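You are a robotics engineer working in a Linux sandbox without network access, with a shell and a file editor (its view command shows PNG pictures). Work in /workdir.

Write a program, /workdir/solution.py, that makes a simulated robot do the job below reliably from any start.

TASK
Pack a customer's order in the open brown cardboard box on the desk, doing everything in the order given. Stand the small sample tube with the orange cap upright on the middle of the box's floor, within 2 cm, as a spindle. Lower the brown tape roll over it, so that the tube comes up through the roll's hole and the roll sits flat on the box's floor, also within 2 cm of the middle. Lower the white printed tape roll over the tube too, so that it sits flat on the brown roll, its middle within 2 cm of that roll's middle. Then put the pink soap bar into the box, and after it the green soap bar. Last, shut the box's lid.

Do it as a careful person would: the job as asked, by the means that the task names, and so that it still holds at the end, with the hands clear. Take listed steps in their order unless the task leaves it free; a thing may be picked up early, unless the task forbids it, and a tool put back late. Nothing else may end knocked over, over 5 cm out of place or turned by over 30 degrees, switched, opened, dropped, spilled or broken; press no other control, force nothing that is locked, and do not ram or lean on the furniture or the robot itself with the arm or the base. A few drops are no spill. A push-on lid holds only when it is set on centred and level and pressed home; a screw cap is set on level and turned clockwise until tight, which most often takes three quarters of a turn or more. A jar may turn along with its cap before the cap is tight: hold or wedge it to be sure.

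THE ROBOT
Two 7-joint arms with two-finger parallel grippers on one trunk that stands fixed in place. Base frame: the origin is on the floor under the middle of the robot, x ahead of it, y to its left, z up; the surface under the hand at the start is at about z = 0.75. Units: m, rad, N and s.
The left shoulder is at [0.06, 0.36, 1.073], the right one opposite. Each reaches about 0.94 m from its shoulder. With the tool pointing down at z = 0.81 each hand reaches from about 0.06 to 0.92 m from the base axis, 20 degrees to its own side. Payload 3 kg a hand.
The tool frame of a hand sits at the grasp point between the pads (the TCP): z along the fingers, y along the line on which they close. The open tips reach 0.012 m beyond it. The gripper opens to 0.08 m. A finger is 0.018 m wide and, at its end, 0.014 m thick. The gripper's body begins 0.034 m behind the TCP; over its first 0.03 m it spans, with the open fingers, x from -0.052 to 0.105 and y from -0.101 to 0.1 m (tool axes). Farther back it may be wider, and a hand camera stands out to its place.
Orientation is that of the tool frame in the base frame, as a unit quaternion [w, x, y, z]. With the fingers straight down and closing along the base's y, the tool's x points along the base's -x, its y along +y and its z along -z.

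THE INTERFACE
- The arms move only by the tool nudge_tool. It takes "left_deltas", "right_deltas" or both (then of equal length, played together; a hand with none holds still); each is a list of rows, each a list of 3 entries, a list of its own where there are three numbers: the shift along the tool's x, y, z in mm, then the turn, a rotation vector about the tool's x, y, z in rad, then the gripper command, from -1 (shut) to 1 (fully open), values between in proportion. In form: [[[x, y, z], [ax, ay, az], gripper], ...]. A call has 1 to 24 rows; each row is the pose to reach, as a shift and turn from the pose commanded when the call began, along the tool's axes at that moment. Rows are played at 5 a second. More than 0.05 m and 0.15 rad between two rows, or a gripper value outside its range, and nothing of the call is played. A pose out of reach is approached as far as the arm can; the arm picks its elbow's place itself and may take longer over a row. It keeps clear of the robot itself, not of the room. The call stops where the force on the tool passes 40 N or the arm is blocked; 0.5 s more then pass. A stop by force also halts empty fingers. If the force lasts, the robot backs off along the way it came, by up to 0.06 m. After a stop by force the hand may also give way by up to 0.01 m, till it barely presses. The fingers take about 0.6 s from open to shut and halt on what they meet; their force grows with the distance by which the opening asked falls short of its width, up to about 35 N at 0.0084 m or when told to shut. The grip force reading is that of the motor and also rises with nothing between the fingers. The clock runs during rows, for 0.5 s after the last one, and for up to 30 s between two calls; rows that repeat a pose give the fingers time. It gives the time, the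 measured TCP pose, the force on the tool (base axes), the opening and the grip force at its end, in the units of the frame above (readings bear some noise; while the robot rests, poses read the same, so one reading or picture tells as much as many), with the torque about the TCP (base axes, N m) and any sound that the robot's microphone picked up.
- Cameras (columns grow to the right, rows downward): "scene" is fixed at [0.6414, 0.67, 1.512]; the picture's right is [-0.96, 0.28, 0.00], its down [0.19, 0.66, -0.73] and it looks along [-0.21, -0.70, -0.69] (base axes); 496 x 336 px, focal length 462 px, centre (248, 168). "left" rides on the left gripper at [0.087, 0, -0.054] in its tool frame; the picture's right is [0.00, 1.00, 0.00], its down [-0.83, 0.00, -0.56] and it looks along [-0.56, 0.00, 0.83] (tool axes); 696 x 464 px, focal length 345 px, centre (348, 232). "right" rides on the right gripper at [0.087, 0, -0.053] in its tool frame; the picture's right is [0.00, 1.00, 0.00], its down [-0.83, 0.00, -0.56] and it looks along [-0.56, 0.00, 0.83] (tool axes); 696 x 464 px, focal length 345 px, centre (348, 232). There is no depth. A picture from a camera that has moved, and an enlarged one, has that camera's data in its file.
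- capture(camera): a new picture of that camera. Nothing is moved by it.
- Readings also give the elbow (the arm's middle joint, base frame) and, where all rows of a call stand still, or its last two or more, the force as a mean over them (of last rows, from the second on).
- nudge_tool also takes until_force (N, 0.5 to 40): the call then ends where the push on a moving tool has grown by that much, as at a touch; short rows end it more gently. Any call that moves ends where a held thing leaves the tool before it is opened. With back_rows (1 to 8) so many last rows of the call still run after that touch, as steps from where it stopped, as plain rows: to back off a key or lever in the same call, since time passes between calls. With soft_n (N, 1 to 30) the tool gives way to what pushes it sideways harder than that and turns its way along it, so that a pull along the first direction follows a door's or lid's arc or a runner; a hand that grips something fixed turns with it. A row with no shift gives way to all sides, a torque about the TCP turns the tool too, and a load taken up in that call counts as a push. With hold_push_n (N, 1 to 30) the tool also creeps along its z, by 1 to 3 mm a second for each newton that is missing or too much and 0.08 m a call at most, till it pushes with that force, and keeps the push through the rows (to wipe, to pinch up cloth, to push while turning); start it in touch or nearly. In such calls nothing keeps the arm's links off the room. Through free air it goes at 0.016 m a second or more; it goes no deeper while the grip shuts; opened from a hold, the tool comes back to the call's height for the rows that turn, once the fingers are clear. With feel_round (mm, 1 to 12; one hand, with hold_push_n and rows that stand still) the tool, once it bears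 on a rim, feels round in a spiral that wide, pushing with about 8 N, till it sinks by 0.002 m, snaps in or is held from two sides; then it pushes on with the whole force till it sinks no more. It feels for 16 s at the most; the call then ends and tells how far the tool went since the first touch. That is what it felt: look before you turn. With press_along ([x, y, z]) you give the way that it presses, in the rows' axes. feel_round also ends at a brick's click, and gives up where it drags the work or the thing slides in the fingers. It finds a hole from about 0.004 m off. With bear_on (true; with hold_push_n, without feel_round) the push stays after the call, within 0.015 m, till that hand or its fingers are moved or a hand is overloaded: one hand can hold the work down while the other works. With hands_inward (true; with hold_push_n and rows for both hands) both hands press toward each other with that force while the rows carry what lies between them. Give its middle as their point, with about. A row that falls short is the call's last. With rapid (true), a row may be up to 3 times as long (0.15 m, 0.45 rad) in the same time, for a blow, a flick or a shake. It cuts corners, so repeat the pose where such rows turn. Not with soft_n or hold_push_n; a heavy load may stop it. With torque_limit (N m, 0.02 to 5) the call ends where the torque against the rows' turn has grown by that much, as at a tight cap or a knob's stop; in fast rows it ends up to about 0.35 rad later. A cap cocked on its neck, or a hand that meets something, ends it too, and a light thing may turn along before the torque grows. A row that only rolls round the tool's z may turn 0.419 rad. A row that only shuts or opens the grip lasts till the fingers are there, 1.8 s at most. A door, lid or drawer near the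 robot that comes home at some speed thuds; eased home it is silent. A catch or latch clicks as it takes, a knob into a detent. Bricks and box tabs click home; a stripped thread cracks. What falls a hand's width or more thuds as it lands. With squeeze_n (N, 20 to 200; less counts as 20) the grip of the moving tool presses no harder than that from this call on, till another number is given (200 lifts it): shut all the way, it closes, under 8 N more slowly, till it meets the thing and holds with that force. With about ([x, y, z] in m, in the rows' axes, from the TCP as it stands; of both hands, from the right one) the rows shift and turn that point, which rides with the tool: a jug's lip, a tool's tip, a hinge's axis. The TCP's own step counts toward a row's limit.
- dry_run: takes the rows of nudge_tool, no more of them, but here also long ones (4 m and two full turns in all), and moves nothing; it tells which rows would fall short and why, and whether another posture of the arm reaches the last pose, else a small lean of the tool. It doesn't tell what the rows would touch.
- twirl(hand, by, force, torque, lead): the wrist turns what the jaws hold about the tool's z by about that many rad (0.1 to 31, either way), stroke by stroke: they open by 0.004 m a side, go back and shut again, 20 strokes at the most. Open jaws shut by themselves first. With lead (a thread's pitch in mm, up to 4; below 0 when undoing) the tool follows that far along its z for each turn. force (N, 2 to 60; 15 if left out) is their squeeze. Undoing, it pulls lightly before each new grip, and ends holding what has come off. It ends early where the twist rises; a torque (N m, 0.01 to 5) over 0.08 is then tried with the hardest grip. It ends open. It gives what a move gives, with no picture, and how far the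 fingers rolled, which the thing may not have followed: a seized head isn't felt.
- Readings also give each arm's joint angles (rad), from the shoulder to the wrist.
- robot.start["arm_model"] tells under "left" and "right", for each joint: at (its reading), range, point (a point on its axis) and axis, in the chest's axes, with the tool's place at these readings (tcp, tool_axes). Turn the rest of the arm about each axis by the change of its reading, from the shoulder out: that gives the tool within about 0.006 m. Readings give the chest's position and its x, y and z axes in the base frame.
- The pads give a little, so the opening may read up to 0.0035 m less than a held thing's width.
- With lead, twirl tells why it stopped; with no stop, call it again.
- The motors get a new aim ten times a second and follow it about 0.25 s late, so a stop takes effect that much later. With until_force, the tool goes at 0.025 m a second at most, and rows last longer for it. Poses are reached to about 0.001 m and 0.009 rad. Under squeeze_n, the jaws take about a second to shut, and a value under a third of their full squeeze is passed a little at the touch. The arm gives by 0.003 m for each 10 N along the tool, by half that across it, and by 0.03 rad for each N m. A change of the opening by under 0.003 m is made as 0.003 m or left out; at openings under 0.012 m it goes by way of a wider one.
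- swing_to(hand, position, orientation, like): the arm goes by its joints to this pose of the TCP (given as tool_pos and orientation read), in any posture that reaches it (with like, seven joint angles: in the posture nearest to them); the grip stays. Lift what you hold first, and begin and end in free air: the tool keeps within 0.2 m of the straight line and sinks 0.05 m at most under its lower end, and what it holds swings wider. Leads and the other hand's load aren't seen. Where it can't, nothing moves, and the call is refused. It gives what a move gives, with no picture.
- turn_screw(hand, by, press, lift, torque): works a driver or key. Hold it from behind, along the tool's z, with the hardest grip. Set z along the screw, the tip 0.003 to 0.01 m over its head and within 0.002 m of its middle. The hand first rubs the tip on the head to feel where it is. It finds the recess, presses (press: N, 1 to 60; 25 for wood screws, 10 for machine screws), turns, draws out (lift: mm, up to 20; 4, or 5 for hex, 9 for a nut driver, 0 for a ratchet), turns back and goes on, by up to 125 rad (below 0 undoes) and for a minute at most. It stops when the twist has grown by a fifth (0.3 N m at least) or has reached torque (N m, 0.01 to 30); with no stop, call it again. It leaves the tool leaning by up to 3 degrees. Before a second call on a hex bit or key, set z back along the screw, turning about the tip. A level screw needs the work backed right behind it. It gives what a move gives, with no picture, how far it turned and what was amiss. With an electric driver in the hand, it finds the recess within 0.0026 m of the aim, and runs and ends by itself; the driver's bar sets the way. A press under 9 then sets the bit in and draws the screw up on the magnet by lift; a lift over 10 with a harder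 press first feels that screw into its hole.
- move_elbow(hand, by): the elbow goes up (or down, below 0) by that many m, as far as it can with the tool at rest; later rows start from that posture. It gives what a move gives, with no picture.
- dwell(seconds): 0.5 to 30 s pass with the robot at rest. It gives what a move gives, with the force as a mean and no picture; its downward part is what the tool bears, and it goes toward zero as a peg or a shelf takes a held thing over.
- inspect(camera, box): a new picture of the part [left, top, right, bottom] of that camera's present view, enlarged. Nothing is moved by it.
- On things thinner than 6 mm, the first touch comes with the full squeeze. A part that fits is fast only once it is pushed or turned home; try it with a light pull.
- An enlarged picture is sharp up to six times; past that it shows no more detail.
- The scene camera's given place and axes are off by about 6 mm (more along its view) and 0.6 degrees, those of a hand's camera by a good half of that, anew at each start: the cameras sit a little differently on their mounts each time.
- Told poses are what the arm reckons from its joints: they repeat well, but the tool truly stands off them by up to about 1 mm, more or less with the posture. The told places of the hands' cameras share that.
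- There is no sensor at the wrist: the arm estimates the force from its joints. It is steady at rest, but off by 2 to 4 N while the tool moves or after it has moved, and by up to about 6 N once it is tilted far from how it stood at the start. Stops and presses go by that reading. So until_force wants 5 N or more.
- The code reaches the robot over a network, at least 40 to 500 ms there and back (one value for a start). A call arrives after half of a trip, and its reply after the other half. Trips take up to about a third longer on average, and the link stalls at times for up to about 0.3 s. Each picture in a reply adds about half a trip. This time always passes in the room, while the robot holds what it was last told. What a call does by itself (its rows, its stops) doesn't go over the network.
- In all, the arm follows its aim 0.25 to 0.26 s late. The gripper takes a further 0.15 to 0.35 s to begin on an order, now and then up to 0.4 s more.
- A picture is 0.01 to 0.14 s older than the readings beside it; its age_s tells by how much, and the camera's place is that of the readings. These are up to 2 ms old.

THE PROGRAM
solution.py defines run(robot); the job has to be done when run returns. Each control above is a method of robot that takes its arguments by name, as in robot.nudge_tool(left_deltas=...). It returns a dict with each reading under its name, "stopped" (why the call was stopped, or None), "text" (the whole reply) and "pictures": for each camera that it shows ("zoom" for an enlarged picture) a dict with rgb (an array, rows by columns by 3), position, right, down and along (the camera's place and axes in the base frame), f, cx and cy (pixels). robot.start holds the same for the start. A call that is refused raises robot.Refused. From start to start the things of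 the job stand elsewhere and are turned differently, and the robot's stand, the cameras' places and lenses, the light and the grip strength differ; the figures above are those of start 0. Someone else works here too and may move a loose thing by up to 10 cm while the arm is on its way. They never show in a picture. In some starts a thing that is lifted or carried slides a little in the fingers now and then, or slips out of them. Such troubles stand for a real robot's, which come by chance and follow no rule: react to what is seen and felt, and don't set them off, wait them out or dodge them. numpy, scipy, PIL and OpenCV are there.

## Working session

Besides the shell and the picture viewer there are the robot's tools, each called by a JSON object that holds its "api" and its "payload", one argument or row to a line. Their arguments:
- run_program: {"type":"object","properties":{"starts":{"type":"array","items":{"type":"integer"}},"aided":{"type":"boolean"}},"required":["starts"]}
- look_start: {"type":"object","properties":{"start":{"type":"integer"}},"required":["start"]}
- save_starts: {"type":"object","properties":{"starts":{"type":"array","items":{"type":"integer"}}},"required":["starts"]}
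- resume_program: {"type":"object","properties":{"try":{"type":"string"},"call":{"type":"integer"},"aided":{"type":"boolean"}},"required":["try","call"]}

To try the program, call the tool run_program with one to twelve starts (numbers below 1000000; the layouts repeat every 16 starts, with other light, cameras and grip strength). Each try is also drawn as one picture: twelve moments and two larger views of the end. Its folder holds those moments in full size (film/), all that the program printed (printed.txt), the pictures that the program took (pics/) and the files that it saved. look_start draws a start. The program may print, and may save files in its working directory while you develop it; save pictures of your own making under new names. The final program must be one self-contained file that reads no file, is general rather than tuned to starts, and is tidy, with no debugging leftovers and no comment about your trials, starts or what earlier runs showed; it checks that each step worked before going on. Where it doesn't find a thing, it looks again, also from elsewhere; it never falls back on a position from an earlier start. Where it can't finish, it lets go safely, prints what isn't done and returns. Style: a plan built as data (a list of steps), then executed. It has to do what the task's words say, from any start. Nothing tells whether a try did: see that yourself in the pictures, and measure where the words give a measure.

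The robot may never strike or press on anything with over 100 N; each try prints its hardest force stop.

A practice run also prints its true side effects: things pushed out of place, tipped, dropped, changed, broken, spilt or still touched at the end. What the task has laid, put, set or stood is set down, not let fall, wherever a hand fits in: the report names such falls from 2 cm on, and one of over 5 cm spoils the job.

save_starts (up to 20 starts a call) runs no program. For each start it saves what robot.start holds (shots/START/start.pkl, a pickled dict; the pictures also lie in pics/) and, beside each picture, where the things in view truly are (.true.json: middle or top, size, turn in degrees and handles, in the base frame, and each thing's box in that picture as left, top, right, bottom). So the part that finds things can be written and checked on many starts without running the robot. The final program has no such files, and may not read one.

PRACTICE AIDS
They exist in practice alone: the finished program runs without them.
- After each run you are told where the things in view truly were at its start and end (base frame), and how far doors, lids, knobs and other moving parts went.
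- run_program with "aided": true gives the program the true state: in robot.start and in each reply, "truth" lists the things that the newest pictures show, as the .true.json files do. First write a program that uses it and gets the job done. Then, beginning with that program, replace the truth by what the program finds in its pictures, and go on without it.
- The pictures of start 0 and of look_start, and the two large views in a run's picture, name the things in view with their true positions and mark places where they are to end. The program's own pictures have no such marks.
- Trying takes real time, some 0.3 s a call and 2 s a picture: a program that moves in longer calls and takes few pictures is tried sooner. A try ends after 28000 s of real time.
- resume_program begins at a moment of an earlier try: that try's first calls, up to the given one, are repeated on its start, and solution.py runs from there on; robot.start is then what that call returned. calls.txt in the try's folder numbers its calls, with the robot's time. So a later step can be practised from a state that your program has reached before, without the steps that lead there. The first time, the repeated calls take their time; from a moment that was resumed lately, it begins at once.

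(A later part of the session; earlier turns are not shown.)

```bash
cd /workdir && for s in 0 1; do echo == $s; grep -v "^    v.* \(brown\|white\|pink\|green\)" runs/043_start$s/log.txt | cut -c1-190; done
```

```text
== 0
    calibrated right [-0.3  4.   4.2 -0.6 -0.3 -2.5]
    v1 box upr r=0.200 s=0.68 [ 0.29  -0.099] yaw 2 err [ 1.8 -1.1] z [0.75, 0.863] tilt 0
    calibrated left [ 2.6  1.6  1.6  0.7  0.3 -0. ]
    v2 tube upr r=0.420 s=0.69 [0.667 0.025] yaw 0 err [-0.  -1.6] z [0.75, 0.825] tilt 0
    v3 tube upr r=0.420 s=0.54 [0.668 0.023] yaw 0 err [ 0.7 -4.3] z [0.75, 0.825] tilt 0
  [22] way tube left grip [0.667 0.025 0.815] -58/15 -> [ 0.29  -0.099  0.819] 2/15 cpu 0.2
    v4 tube upr r=0.008 s=0.79 [0.666 0.027] yaw 0 err [-0.6 -0.5] z [0.75, 0.825] tilt 0
    v4 tube upr r=0.110 s=0.79 [0.666 0.027] yaw 0 err [-0.6 -0.5] z [0.75, 0.825] tilt 0
  [37] way tube left grip [0.666 0.027 0.815] -58/15 -> [ 0.29  -0.099  0.819] 2/15 cpu 0.3
    [48] l [0.6662 0.0268 0.8146] w=0.0281 F=[2.9, -0.7, 1.4]  
    [49] l [0.6662 0.0268 0.8145] w=0.0281 F=[2.9, -0.7, 1.5]  
Dropping at yaw 30.0
    [61] l [ 0.2945 -0.1388  0.9526] w=0.0798 F=[3.4, 1.2, 2.3]  ['heard: thud']
Trouble with 'stand the tube on the middle of the box's floor': the tube was dropped.
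    [63] l [ 0.2945 -0.1387  0.9526] w=0.0398 F=[3.6, 1.1, 2.2]  
    v6 box upr r=0.130 s=0.68 [ 0.29  -0.099] yaw 2 err [ 1.7 -0.7] z [0.75, 0.863] tilt 0
    v7 tube lyi r=0.250 s=0.74 [ 0.328 -0.122] yaw 29 err [28.5 13.8] z [0.747, 0.789] tilt 89
  [75] way white left grip [0.502 0.193 0.797] 0/15 -> [0.552 0.537 0.797] 0/15 cpu 0.2
  [89] way white left grip [0.502 0.194 0.797] 0/15 -> [0.552 0.537 0.797] 0/15 cpu 0.3
    [101] l [0.5022 0.195  0.7968] w=0.044 F=[0.8, -1.6, 2.2]  
    [102] l [0.5022 0.195  0.7968] w=0.044 F=[0.8, -1.6, 2.1]  
    [111] l [0.5523 0.537  0.7971] w=0.0444 F=[2.6, 1.2, 2.8] stopped in row 6 (left hand): the force on th 
    [112] l [0.5523 0.537  0.7972] w=0.0344 F=[2.3, 0.2, 2.4]  
    [114] l [0.5521 0.5369 0.8188] w=0.0604 F=[2.4, 1.0, -1.7]  
    v9 box upr r=0.130 s=0.69 [ 0.29  -0.099] yaw 2 err [ 1.8 -1. ] z [0.75, 0.863] tilt 0
    [133] l [ 0.3756 -0.171   0.8576] w=0.004 F=[1.7, -1.9, 1.7]  
    [134] l [ 0.3756 -0.171   0.8576] w=0.004 F=[1.5, -2.3, 1.5]  
    [177] l [ 0.3755 -0.1707  0.8588] w=0.004 F=[2.7, 0.3, 1.1] stopped in row 4 (left hand): the force on th 
    [178] l [ 0.3746 -0.1706  0.8588] w=0.03 F=[4.4, -1.2, 1.0]  
  [179] way white left grip [0.552 0.537 0.797] 0/15 -> [0.502 0.194 0.797] 0/15 cpu 0.3
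  [184] way white left grip [0.547 0.537 0.797] 0/15 -> [0.502 0.194 0.797] 0/15 cpu 0.3
    [192] l [0.547  0.5365 0.797 ] w=0.0438 F=[2.0, 0.7, 1.8]  
    [192] l [0.5471 0.5362 0.7973] w=0.0438 F=[3.6, -0.4, 2.3]  
    [201] l [0.5029 0.1947 0.7973] w=0.0438 F=[2.1, 0.2, 1.3] stopped in row 6 (left hand): the force on th 
    [202] l [0.5029 0.1946 0.7973] w=0.0338 F=[2.4, -0.3, 1.3]  
    [205] l [0.5022 0.1946 0.8196] w=0.0598 F=[1.7, -0.9, -0.1]  
    v11 box upr r=0.130 s=0.70 [ 0.292 -0.098] yaw 2 err [1.8 0.1] z [0.75, 0.863] tilt 0
    v11 tube upr r=0.160 s=0.32 [0.218 0.043] yaw 0 err [-382.1 -447.8] z [0.746, 0.782] tilt 89
    v12 tube lyi r=0.250 s=0.63 [0.621 0.512] yaw 49 err [21.3 21.3] z [0.746, 0.782] tilt 89
  [223] way tube left grip [0.618 0.508 0.768] 49/42 -> [0.51  0.067 0.813] 150/-48 cpu 2.1
    v13 tube lyi r=0.008 s=0.69 [0.621 0.514] yaw 49 err [21.2 22.7] z [0.746, 0.782] tilt 89
    v13 tube lyi r=0.110 s=0.69 [0.621 0.514] yaw 49 err [21.2 22.7] z [0.746, 0.782] tilt 89
  [229] way tube left grip [0.618 0.51  0.768] 49/42 -> [0.51  0.067 0.813] 150/-48 cpu 1.2
    [238] l [0.6182 0.5093 0.7678] w=0.0281 F=[1.6, 0.4, 2.4]  
    [239] l [0.6183 0.5092 0.7677] w=0.0281 F=[2.5, 1.5, 3.2]  
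    [253] l [0.511  0.0668 0.8148] w=0.0281 F=[5.5, -1.5, 5.4] stopped in row 6 (left hand): the force on th 
    [255] l [0.5107 0.0681 0.814 ] w=0.04 F=[7.4, -1.0, 2.6]  
    [259] move_elbow [0.377, 0.73, 0.241, 1.459, -0.079, 1.808, -3.018] [0.304, 0.2421, 1.2551] None
  [259] way tube left grip [0.507 0.069 0.815] -88/15 -> [ 0.292 -0.098  0.819] 2/15 cpu 0.3
    v14 tube upr r=0.008 s=0.78 [0.506 0.067] yaw 0 err [-0.6  0.1] z [0.75, 0.825] tilt 0
    v14 tube upr r=0.110 s=0.78 [0.506 0.067] yaw 0 err [-0.6  0.1] z [0.75, 0.825] tilt 0
  [264] way tube left grip [0.506 0.067 0.815] -88/15 -> [ 0.292 -0.098  0.819] 2/15 cpu 0.3
    [274] l [0.5063 0.0672 0.8154] w=0.0296 F=[2.8, 0.4, 0.7]  
    [276] l [0.5063 0.0672 0.8154] w=0.0284 F=[2.9, 0.5, 0.7]  
    [276] l [0.5063 0.0672 0.8154] w=0.0284 F=[3.0, 0.5, 0.7]  
    v15 box upr r=0.110 s=0.64 [ 0.291 -0.098] yaw 2 err [ 0.9 -0.3] z [0.75, 0.863] tilt 0
    [294] l [ 0.2922 -0.0991  0.8192] w=0.0283 F=[3.5, 0.2, 2.7] stopped in row 6 (left hand): the force on th 
    [295] l [ 0.2922 -0.0986  0.8192] w=0.0403 F=[2.2, 0.8, 0.2]  
    v16 box upr r=0.130 s=0.67 [ 0.292 -0.098] yaw 2 err [ 1.9 -0.3] z [0.75, 0.863] tilt 0
    v16 tube upr r=0.140 s=0.84 [ 0.294 -0.099] yaw 0 err [ 1.5 -1.1] z [0.754, 0.829] tilt 0
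Done: stand the tube on the middle of the box's floor.
== 1
    calibrated right [-1.8  1.3  4.1  0.   0.4  5.1]
    v1 box upr r=0.200 s=0.63 [ 0.29  -0.097] yaw 2 err [2.1 0.5] z [0.75, 0.863] tilt 0
    calibrated left [-1.3 -1.3  4.9  0.4 -1.9 -4.3]
    v1 tube upr r=0.420 s=0.66 [0.488 0.078] yaw 0 err [2.1 1. ] z [0.75, 0.825] tilt 0
    v2 tube upr r=0.420 s=0.71 [0.487 0.077] yaw 0 err [ 0.8 -0.4] z [0.75, 0.825] tilt 0
    v3 tube upr r=0.420 s=0.66 [0.487 0.078] yaw 0 err [0.8 0.5] z [0.75, 0.825] tilt 0
  [20] way tube left grip [0.487 0.077 0.815] -28/15 -> [ 0.29  -0.097  0.819] 2/15 cpu 0.3
    v4 tube upr r=0.008 s=0.69 [0.487 0.077] yaw 0 err [0.6 0.5] z [0.75, 0.825] tilt 0
    v4 tube upr r=0.110 s=0.69 [0.487 0.077] yaw 0 err [0.6 0.5] z [0.75, 0.825] tilt 0
  [37] way tube left grip [0.487 0.077 0.815] -28/15 -> [ 0.29  -0.097  0.819] 2/15 cpu 0.2
    [46] l [0.4872 0.0773 0.815 ] w=0.033 F=[1.1, 2.0, 0.7]  
    [46] l [0.4872 0.0773 0.8152] w=0.0291 F=[0.7, 1.9, 0.8]  
    [47] l [0.4873 0.0775 0.8152] w=0.0291 F=[0.6, 1.8, 0.6]  
Dropping at yaw 345.0
    [58] l [ 0.3078 -0.1728  0.9527] w=0.0798 F=[0.5, 1.9, 0.4]  ['heard: thud']
Trouble with 'stand the tube on the middle of the box's floor': the tube was dropped.
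    [59] l [ 0.3078 -0.1728  0.9533] w=0.0468 F=[-0.5, 0.2, 0.2]  
    [60] l [ 0.3078 -0.1728  0.9533] w=0.0402 F=[-0.5, 0.2, 0.2]  
    [65] move_elbow [0.588, 0.906, 0.476, 1.107, 0.56, 2.152, 0.92] [0.283, 0.1649, 1.2102] None
    v6 box upr r=0.130 s=0.66 [ 0.29  -0.098] yaw 2 err [2.2 0.2] z [0.75, 0.863] tilt 0
    v7 tube lyi r=0.250 s=0.77 [ 0.347 -0.182] yaw 345 err [31.7 -7.4] z [0.748, 0.789] tilt 89
  [72] way white left grip [0.524 0.228 0.797] 0/15 -> [0.552 0.537 0.797] 0/15 cpu 0.3
  [87] way white left grip [0.524 0.227 0.797] 0/15 -> [0.552 0.537 0.797] 0/15 cpu 0.2
    [95] l [0.5242 0.2276 0.7973] w=0.0438 F=[1.0, 1.5, 2.6]  
    [95] l [0.5242 0.2276 0.7973] w=0.0438 F=[1.0, 1.5, 2.6]  
    [104] l [0.5525 0.5369 0.7978] w=0.0441 F=[0.0, 1.5, 1.0] stopped in row 6 (left hand): the force on th 
    [105] l [0.5525 0.5369 0.7974] w=0.0339 F=[0.1, 1.5, 0.8]  
    [108] l [0.5519 0.5373 0.8196] w=0.06 F=[0.9, 2.4, 0.7]  
    v9 box upr r=0.130 s=0.63 [ 0.29  -0.097] yaw 2 err [2.1 0.5] z [0.75, 0.863] tilt 0
    [122] move_elbow [0.799, 0.578, 0.349, 1.59, -0.342, 1.379, -0.279] [0.2051, 0.17, 1.295] None
    [128] l [ 0.3758 -0.17    0.8568] w=0.0039 F=[0.6, 3.3, 0.4]  
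    [129] l [ 0.3758 -0.17    0.8568] w=0.0039 F=[0.4, 2.9, 0.6]  
    [130] l [ 0.3865 -0.1614  0.9274] w=0.0 F=[0.7, 2.2, -0.4] stopped in row 6 (left hand): the held thing  
    [136] l [ 0.3753 -0.1694  0.8577] w=0.03 F=[0.7, 1.3, 2.6]  
  [137] way white left grip [0.552 0.537 0.797] 0/15 -> [0.524 0.227 0.797] 0/15 cpu 0.2
  [142] way white left grip [0.552 0.537 0.797] 0/15 -> [0.524 0.227 0.797] 0/15 cpu 0.3
    [149] l [0.5522 0.5369 0.7971] w=0.0444 F=[1.3, 2.8, 2.0]  
    [150] l [0.5522 0.5369 0.7971] w=0.045 F=[1.3, 2.8, 2.0]  
    [159] l [0.5241 0.2277 0.7972] w=0.045 F=[0.6, 1.7, 0.9] stopped in row 6 (left hand): the force on th 
    [160] l [0.5241 0.2277 0.7971] w=0.0351 F=[-0.3, 1.9, 0.3]  
    [162] l [0.5239 0.2274 0.8197] w=0.06 F=[0.1, 1.6, -0.3]  
    v11 box upr r=0.130 s=0.59 [ 0.314 -0.104] yaw 7 err [-3.4 -0.6] z [0.75, 0.863] tilt 0
    v11 tube lyi r=0.160 s=0.66 [ 0.365 -0.186] yaw 350 err [32.  -5.7] z [0.749, 0.788] tilt 89
    v12 tube lyi r=0.250 s=0.76 [ 0.365 -0.184] yaw 350 err [31.9 -4.1] z [0.749, 0.788] tilt 89
Trouble with 'stand the tube on the middle of the box's floor': no hand can get at the tube.
    v13 box upr r=0.130 s=0.67 [ 0.319 -0.102] yaw 7 err [1.6 0.6] z [0.75, 0.863] tilt 0
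    v13 tube lyi r=0.140 s=0.67 [ 0.365 -0.185] yaw 350 err [32.2 -4.8] z [0.749, 0.788] tilt 89
    v14 box upr r=0.130 s=0.66 [ 0.318 -0.103] yaw 7 err [1.4 0.4] z [0.75, 0.863] tilt 0
    v14 tube lyi r=0.140 s=0.66 [ 0.365 -0.185] yaw 350 err [31.8 -5.2] z [0.749, 0.788] tilt 89
    v15 tube lyi r=0.250 s=0.75 [ 0.365 -0.185] yaw 350 err [32.  -4.6] z [0.749, 0.788] tilt 89
  [202] way white left grip [0.524 0.227 0.797] 0/15 -> [0.552 0.537 0.797] 0/15 cpu 0.3
  [216] way white left grip [0.524 0.227 0.797] 0/15 -> [0.552 0.537 0.797] 0/15 cpu 0.3
    [224] l [0.5243 0.2276 0.797 ] w=0.0435 F=[0.4, 2.2, 1.1]  
    [224] l [0.5244 0.2276 0.7972] w=0.0435 F=[0.5, 2.2, 1.4]  
    [233] l [0.5529 0.5365 0.797 ] w=0.0435 F=[0.5, 2.5, 1.6] stopped in row 6 (left hand): the force on th 
    [234] l [0.5521 0.5367 0.7973] w=0.0336 F=[1.2, 2.1, 0.4]  
    [236] l [0.553  0.5362 0.819 ] w=0.0597 F=[0.8, 2.3, -2.5]  
    v17 box upr r=0.130 s=0.62 [ 0.318 -0.103] yaw 7 err [1.2 0.2] z [0.75, 0.863] tilt 0
    [255] l [ 0.4095 -0.1675  0.8571] w=0.0039 F=[2.4, 2.2, 1.6]  
    [256] l [ 0.4094 -0.1676  0.8572] w=0.0039 F=[2.6, 2.2, 1.5]  
    [300] l [ 0.4102 -0.1673  0.8575] w=0.03 F=[0.0, 1.8, 1.7]  
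  [301] way white left grip [0.552 0.537 0.797] 0/15 -> [0.524 0.227 0.797] 0/15 cpu 0.3
  [305] way white left grip [0.552 0.537 0.797] 0/15 -> [0.524 0.227 0.797] 0/15 cpu 0.3
    [313] l [0.5522 0.5366 0.7967] w=0.0435 F=[0.6, 1.4, 1.7]  
    [314] l [0.5521 0.5366 0.7967] w=0.0435 F=[0.6, 1.4, 1.6]  
    [323] l [0.5244 0.2277 0.7969] w=0.0435 F=[0.7, 1.8, -0.3] stopped in row 7 (left hand): the force on th 
    [324] l [0.5244 0.2276 0.7969] w=0.0336 F=[0.9, 1.1, -0.2]  
    [326] l [0.524  0.2275 0.8191] w=0.0594 F=[-0.6, 1.8, -1.6]  
    v19 box upr r=0.130 s=0.68 [ 0.321 -0.102] yaw 7 err [2.  0.3] z [0.75, 0.863] tilt 0
    v19 tube upr r=0.160 s=0.31 [0.235 0.033] yaw 0 err [-368.5 -448.2] z [0.746, 0.782] tilt 89
    v20 tube lyi r=0.250 s=0.65 [0.618 0.51 ] yaw 62 err [15.2 28.6] z [0.746, 0.782] tilt 89
  [343] way tube left grip [0.616 0.505 0.768] 62/42 -> [0.583 0.086 0.813] 120/-48 cpu 3.7
    v21 tube lyi r=0.008 s=0.73 [0.618 0.509] yaw 62 err [15.2 28.1] z [0.746, 0.782] tilt 89
    v21 tube lyi r=0.110 s=0.73 [0.618 0.509] yaw 62 err [15.2 28.1] z [0.746, 0.782] tilt 89
  [349] way tube left grip [0.616 0.504 0.768] 62/42 -> [0.583 0.086 0.813] 120/-48 cpu 0.6
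    [356] l [0.6151 0.5044 0.7683] w=0.0327 F=[-1.4, 3.1, 0.9]  
    [357] l [0.6151 0.5044 0.7683] w=0.0279 F=[-1.4, 3.0, 0.9]  
    [358] l [0.6152 0.5044 0.7683] w=0.0279 F=[-1.3, 3.1, 0.9]  
    [359] l [0.615  0.5046 0.8179] w=0.0141 F=[0.2, 1.1, 1.3] stopped in row 3 (left hand): the held thing  
Trouble with 'stand the tube on the middle of the box's floor': the tube slipped out of the fingers.
    [360] l [0.6151 0.5044 0.8181] w=0.0405 F=[-0.3, 2.6, 1.4]  
    v22 box upr r=0.130 s=0.67 [ 0.321 -0.101] yaw 7 err [1.8 0.6] z [0.75, 0.863] tilt 0
    v23 tube lyi r=0.250 s=0.69 [0.618 0.513] yaw 62 err [15.  28.9] z [0.746, 0.782] tilt 89
  [377] way tube left grip [0.615 0.508 0.768] 62/42 -> [0.583 0.092 0.813] -120/-48 cpu 3.5
    v24 tube lyi r=0.008 s=0.69 [0.618 0.512] yaw 62 err [15.1 28.1] z [0.746, 0.782] tilt 89
    v24 tube lyi r=0.110 s=0.69 [0.618 0.512] yaw 62 err [15.1 28.1] z [0.746, 0.782] tilt 89
  [382] way tube left grip [0.616 0.507 0.768] 62/42 -> [0.583 0.092 0.813] -120/-48 cpu 1.1
    [390] l [0.6155 0.5075 0.7686] w=0.0318 F=[-0.3, 2.3, 2.1]  
    [391] l [0.6156 0.5077 0.7685] w=0.0276 F=[-0.6, 2.4, 4.5]  
    [392] l [0.6156 0.5077 0.7685] w=0.0276 F=[-0.6, 2.3, 4.6]  
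    [404] l [0.5825 0.0915 0.8139] w=0.0276 F=[-0.5, 0.4, 4.7] stopped in row 6 (left hand): the force on th 
    [405] l [0.5825 0.0918 0.8137] w=0.0396 F=[-0.9, 0.4, 2.2]  
    [410] move_elbow [0.014, 0.503, 0.276, 1.913, 0.759, 1.133, -2.302] [0.2821, 0.3339, 1.3121] None
  [410] way tube left grip [0.581 0.089 0.815] -98/15 -> [ 0.321 -0.101  0.819] 7/15 cpu 0.3
    v25 tube upr r=0.008 s=0.81 [0.578 0.086] yaw 0 err [-0.1  0.3] z [0.75, 0.825] tilt 0
    v25 tube upr r=0.110 s=0.81 [0.578 0.086] yaw 0 err [-0.1  0.3] z [0.75, 0.825] tilt 0
  [412] way tube left grip [0.578 0.086 0.815] -98/15 -> [ 0.321 -0.101  0.819] 7/15 cpu 0.3
    [424] l [0.5778 0.0863 0.8149] w=0.0288 F=[1.6, 1.0, 1.6]  
    [425] l [0.5778 0.0863 0.8149] w=0.0288 F=[1.6, 1.0, 1.6]  
    v26 box upr r=0.110 s=0.64 [ 0.32  -0.102] yaw 7 err [1.3 0.1] z [0.75, 0.863] tilt 0
    [442] l [ 0.3209 -0.1012  0.8188] w=0.0288 F=[0.3, 2.1, 1.5] stopped in row 6 (left hand): the force on th 
    [443] l [ 0.3209 -0.1012  0.8188] w=0.0399 F=[0.4, 1.8, 1.2]  
    v27 box upr r=0.130 s=0.67 [ 0.321 -0.102] yaw 7 err [1.9 0.3] z [0.75, 0.863] tilt 0
    v27 tube upr r=0.140 s=0.84 [ 0.322 -0.101] yaw 0 err [ 1.3 -0.4] z [0.754, 0.829] tilt 0
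Done: stand the tube on the middle of the box's floor.
```

View /workdir/runs/043_start1/film.png

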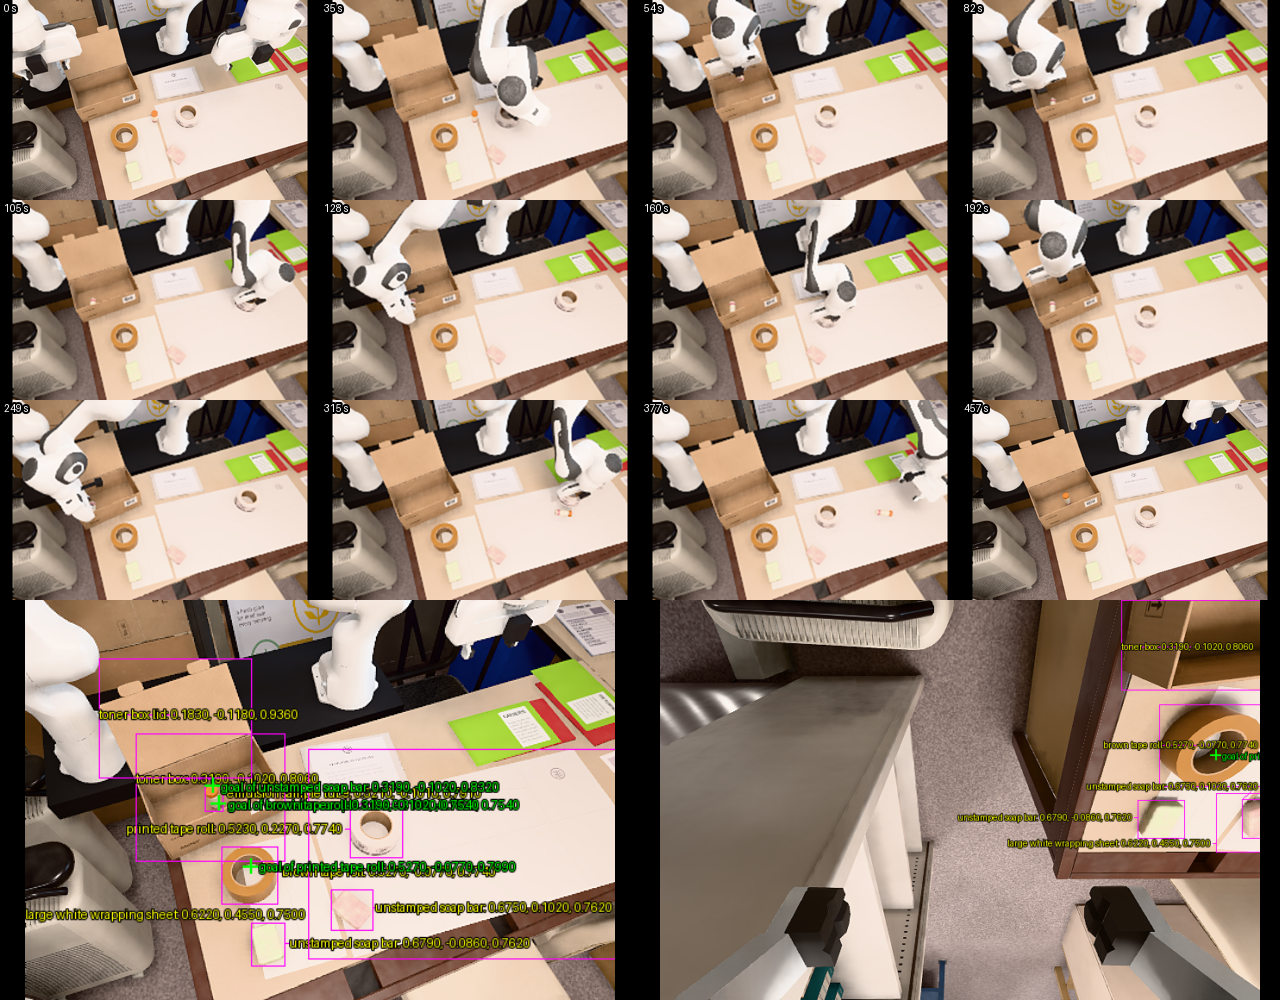

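```bash
cd /workdir; for s in 3 4; do echo == $s; grep -v "^    v.* \(brown\|white\|pink\|green\)" runs/043_start$s/log.txt | grep -v "r=0.008\|r=0.420\|calibr" | grep "way\|Trouble\|Drop\|Done\|tube\|held\|heard\|box" | cut -c1-150; done
```

```text
== 3
    v1 box upr r=0.200 s=0.56 [ 0.314 -0.031] yaw 0 err [1.3 1.3] z [0.75, 0.863] tilt 0
  [30] way tube left grip [0.622 0.07  0.815] -45/15 -> [ 0.314 -0.031  0.819] 0/15 cpu 0.2
    v4 tube upr r=0.110 s=0.77 [0.624 0.071] yaw 0 err [0.6 1.1] z [0.75, 0.825] tilt 1
  [53] way tube left grip [0.624 0.071 0.815] -45/15 -> [ 0.314 -0.031  0.819] 0/15 cpu 0.3
Dropping at yaw 330.0
    [81] l [ 0.3375 -0.0484  0.9536] w=0.0797 F=[-0.7, -1.8, -3.0]  ['heard: thud']
Trouble with 'stand the tube on the middle of the box's floor': the tube was dropped.
    v6 box upr r=0.130 s=0.60 [ 0.314 -0.031] yaw 0 err [1.  0.7] z [0.75, 0.863] tilt 0
    v7 tube lyi r=0.250 s=0.80 [ 0.372 -0.066] yaw 331 err [ 28.4 -14.2] z [0.747, 0.789] tilt 89
  [95] way white left grip [0.517 0.296 0.797] 0/15 -> [0.552 0.537 0.797] 0/15 cpu 0.3
  [110] way white left grip [0.517 0.296 0.797] 0/15 -> [0.552 0.537 0.797] 0/15 cpu 0.3
    v9 box upr r=0.130 s=0.59 [ 0.314 -0.031] yaw 0 err [1.3 0.9] z [0.75, 0.863] tilt 0
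  [203] way white left grip [0.552 0.537 0.797] 0/15 -> [0.517 0.296 0.797] 0/15 cpu 0.2
  [208] way white left grip [0.554 0.537 0.797] 0/15 -> [0.517 0.296 0.797] 0/15 cpu 0.3
    v11 box upr r=0.130 s=0.64 [ 0.315 -0.031] yaw 0 err [1.1 0.2] z [0.75, 0.863] tilt 0
    v11 tube upr r=0.160 s=0.31 [0.246 0.112] yaw 0 err [-371.2 -366.5] z [0.745, 0.783] tilt 89
    v12 tube lyi r=0.250 s=0.63 [0.621 0.511] yaw 81 err [ 3.9 31.7] z [0.745, 0.783] tilt 89
  [256] way tube left grip [0.62  0.505 0.768] 81/42 -> [0.573 0.183 0.813] -180/-48 cpu 3.8
    v13 tube lyi r=0.110 s=0.64 [0.621 0.511] yaw 82 err [ 4.3 32.1] z [0.745, 0.783] tilt 89
  [262] way tube left grip [0.62  0.506 0.768] 82/42 -> [0.573 0.183 0.813] -180/-48 cpu 1.3
  [294] way tube left grip [0.569 0.183 0.815] -75/15 -> [ 0.315 -0.031  0.819] 0/15 cpu 0.3
    v14 tube upr r=0.110 s=0.75 [0.566 0.184] yaw 0 err [1.  0.3] z [0.75, 0.825] tilt 0
  [299] way tube left grip [0.566 0.184 0.815] -75/15 -> [ 0.315 -0.031  0.819] 0/15 cpu 0.3
    [316] l [ 0.3179 -0.0276  0.8701] w=0.0 F=[-0.4, -0.3, -1.2] stopped in row 18 (left hand): the held thing 
Trouble with 'stand the tube on the middle of the box's floor': the tube slipped out of the fingers.
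    v15 box upr r=0.130 s=0.61 [ 0.315 -0.031] yaw 0 err [0.9 0.3] z [0.75, 0.863] tilt 0
    v16 tube upr r=0.250 s=0.78 [ 0.345 -0.007] yaw 0 err [2.9 0.4] z [0.754, 0.829] tilt 0
  [329] way tube left grip [ 0.344 -0.007  0.819] -165/15 -> [ 0.315 -0.031  0.819] 0/15 cpu 8.9
    v17 tube upr r=0.110 s=0.76 [ 0.343 -0.007] yaw 0 err [ 0.9 -0.3] z [0.754, 0.829] tilt 0
  [345] way tube left grip [ 0.343 -0.007  0.819] -165/15 -> [ 0.315 -0.031  0.819] 0/15 cpu 0.2
    v18 box upr r=0.110 s=0.61 [ 0.314 -0.031] yaw 0 err [0.4 0. ] z [0.75, 0.863] tilt 0
    v19 box upr r=0.130 s=0.58 [ 0.315 -0.031] yaw 0 err [1.  0.3] z [0.75, 0.863] tilt 0
    v19 tube upr r=0.140 s=0.85 [ 0.317 -0.031] yaw 0 err [1.6 1. ] z [0.754, 0.829] tilt 0
Done: stand the tube on the middle of the box's floor.
== 4
    v1 box upr r=0.200 s=0.67 [ 0.349 -0.143] yaw 3 err [-0.1 -1.3] z [0.75, 0.863] tilt 0
  [29] way tube left grip [0.558 0.041 0.815] -27/15 -> [ 0.349 -0.143  0.819] 3/15 cpu 0.3
    v4 tube upr r=0.110 s=0.74 [0.558 0.041] yaw 0 err [-1.  -0.5] z [0.75, 0.825] tilt 0
  [45] way tube left grip [0.558 0.041 0.815] -27/15 -> [ 0.349 -0.143  0.819] 3/15 cpu 0.4
    [64] l [ 0.3489 -0.143   0.974 ] w=0.0 F=[0.5, -0.7, 1.0] stopped in row 19 (left hand): the held thing ['heard: thud']
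Trouble with 'stand the tube on the middle of the box's floor': the tube slipped out of the fingers.
    v5 box upr r=0.130 s=0.68 [ 0.349 -0.143] yaw 3 err [-0.  -0.9] z [0.75, 0.863] tilt 0
    v6 tube lyi r=0.250 s=0.79 [ 0.419 -0.15 ] yaw 359 err [31.3 -2.3] z [0.753, 0.784] tilt 89
  [78] way white left grip [0.533 0.176 0.797] 0/15 -> [0.552 0.537 0.797] 0/15 cpu 0.2
  [90] way white left grip [0.533 0.175 0.797] 0/15 -> [0.552 0.537 0.797] 0/15 cpu 0.3
    v8 box upr r=0.130 s=0.68 [ 0.349 -0.143] yaw 3 err [ 0.2 -0.8] z [0.75, 0.863] tilt 0
  [183] way white left grip [0.552 0.537 0.797] 60/15 -> [0.533 0.175 0.797] 60/15 cpu 0.3
  [191] way white left grip [0.552 0.537 0.797] 30/15 -> [0.533 0.175 0.797] 30/15 cpu 0.1
  [194] way white left grip [0.552 0.537 0.797] 30/15 -> [0.533 0.175 0.797] 30/15 cpu 0.3
    v11 box upr r=0.130 s=0.69 [ 0.349 -0.142] yaw 2 err [ 0.3 -1.1] z [0.75, 0.863] tilt 0
    v11 tube upr r=0.160 s=0.34 [ 0.274 -0.001] yaw 0 err [-333.7 -487. ] z [0.746, 0.782] tilt 89
    v12 tube lyi r=0.250 s=0.63 [0.624 0.512] yaw 61 err [15.6 26.4] z [0.746, 0.782] tilt 89
  [243] way tube left grip [0.621 0.508 0.768] 61/42 -> [ 0.636 -0.031  0.813] -120/-48 cpu 2.4
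    v13 tube lyi r=0.110 s=0.72 [0.623 0.512] yaw 61 err [15.  26.2] z [0.746, 0.782] tilt 89
  [248] way tube left grip [0.62  0.507 0.768] 61/42 -> [ 0.636 -0.031  0.813] -120/-48 cpu 1.0
  [278] way tube left grip [ 0.635 -0.034  0.815] -103/15 -> [ 0.349 -0.142  0.819] 2/15 cpu 0.3
    v14 tube upr r=0.110 s=0.77 [ 0.635 -0.036] yaw 0 err [-1.   0.5] z [0.75, 0.825] tilt 0
  [282] way tube left grip [ 0.635 -0.036  0.815] -103/15 -> [ 0.349 -0.142  0.819] 2/15 cpu 0.3
Dropping at yaw 60.0
    [309] l [ 0.3543 -0.1392  0.9529] w=0.08 F=[0.2, -0.1, 1.4]  ['heard: thud']
Trouble with 'stand the tube on the middle of the box's floor': the tube was dropped.
    v16 box upr r=0.130 s=0.68 [ 0.349 -0.142] yaw 2 err [ 0. -1.] z [0.75, 0.863] tilt 0
    v17 tube lyi r=0.250 s=0.71 [ 0.373 -0.108] yaw 59 err [15.3 25.8] z [0.752, 0.784] tilt 89
  [324] way white left grip [0.533 0.175 0.797] -30/15 -> [0.552 0.537 0.797] -30/15 cpu 0.2
  [343] way white left grip [0.532 0.177 0.797] -30/15 -> [0.552 0.537 0.797] -30/15 cpu 0.3
    v19 box upr r=0.130 s=0.64 [ 0.349 -0.142] yaw 2 err [-0.1 -0.6] z [0.75, 0.863] tilt 0
  [439] way white left grip [0.552 0.537 0.797] 60/15 -> [0.532 0.177 0.797] 60/15 cpu 0.3
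  [445] way white left grip [0.553 0.536 0.797] 0/15 -> [0.532 0.177 0.797] 0/15 cpu 0.3
  [449] way white left grip [0.552 0.536 0.797] 0/15 -> [0.532 0.177 0.797] 0/15 cpu 0.3
    v22 box upr r=0.130 s=0.67 [ 0.35  -0.142] yaw 3 err [-0.5 -1.4] z [0.75, 0.863] tilt 0
    v22 tube upr r=0.160 s=0.30 [ 0.274 -0.002] yaw 0 err [-384.4 -504.7] z [0.745, 0.783] tilt 89
    v23 tube lyi r=0.250 s=0.67 [0.666 0.473] yaw 284 err [  8.4 -29.7] z [0.745, 0.783] tilt 89
  [492] way tube left grip [0.665 0.479 0.768] 104/-15 -> [ 0.636 -0.031  0.813] 60/75 cpu 2.7
    v24 tube lyi r=0.110 s=0.54 [0.666 0.474] yaw 284 err [  7.5 -29.2] z [0.745, 0.783] tilt 89
  [501] way tube left grip [0.664 0.479 0.768] 104/-15 -> [ 0.636 -0.031  0.813] 60/75 cpu 1.1
  [525] way tube left grip [ 0.635 -0.034  0.815] 33/15 -> [ 0.35  -0.142  0.819] 3/15 cpu 0.2
    v25 tube upr r=0.110 s=0.78 [ 0.633 -0.036] yaw 0 err [-0.4 -0.8] z [0.75, 0.825] tilt 0
  [529] way tube left grip [ 0.633 -0.036  0.815] 33/15 -> [ 0.35  -0.142  0.819] 3/15 cpu 0.3
    v26 box upr r=0.110 s=0.68 [ 0.349 -0.142] yaw 3 err [-0.8 -1.3] z [0.75, 0.863] tilt 0
    v27 box upr r=0.130 s=0.69 [ 0.349 -0.142] yaw 3 err [-0.5 -1.1] z [0.75, 0.863] tilt 0
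    v27 tube upr r=0.140 s=0.87 [ 0.351 -0.142] yaw 0 err [-0.1 -0.4] z [0.754, 0.829] tilt 0
Done: stand the tube on the middle of the box's floor.
```

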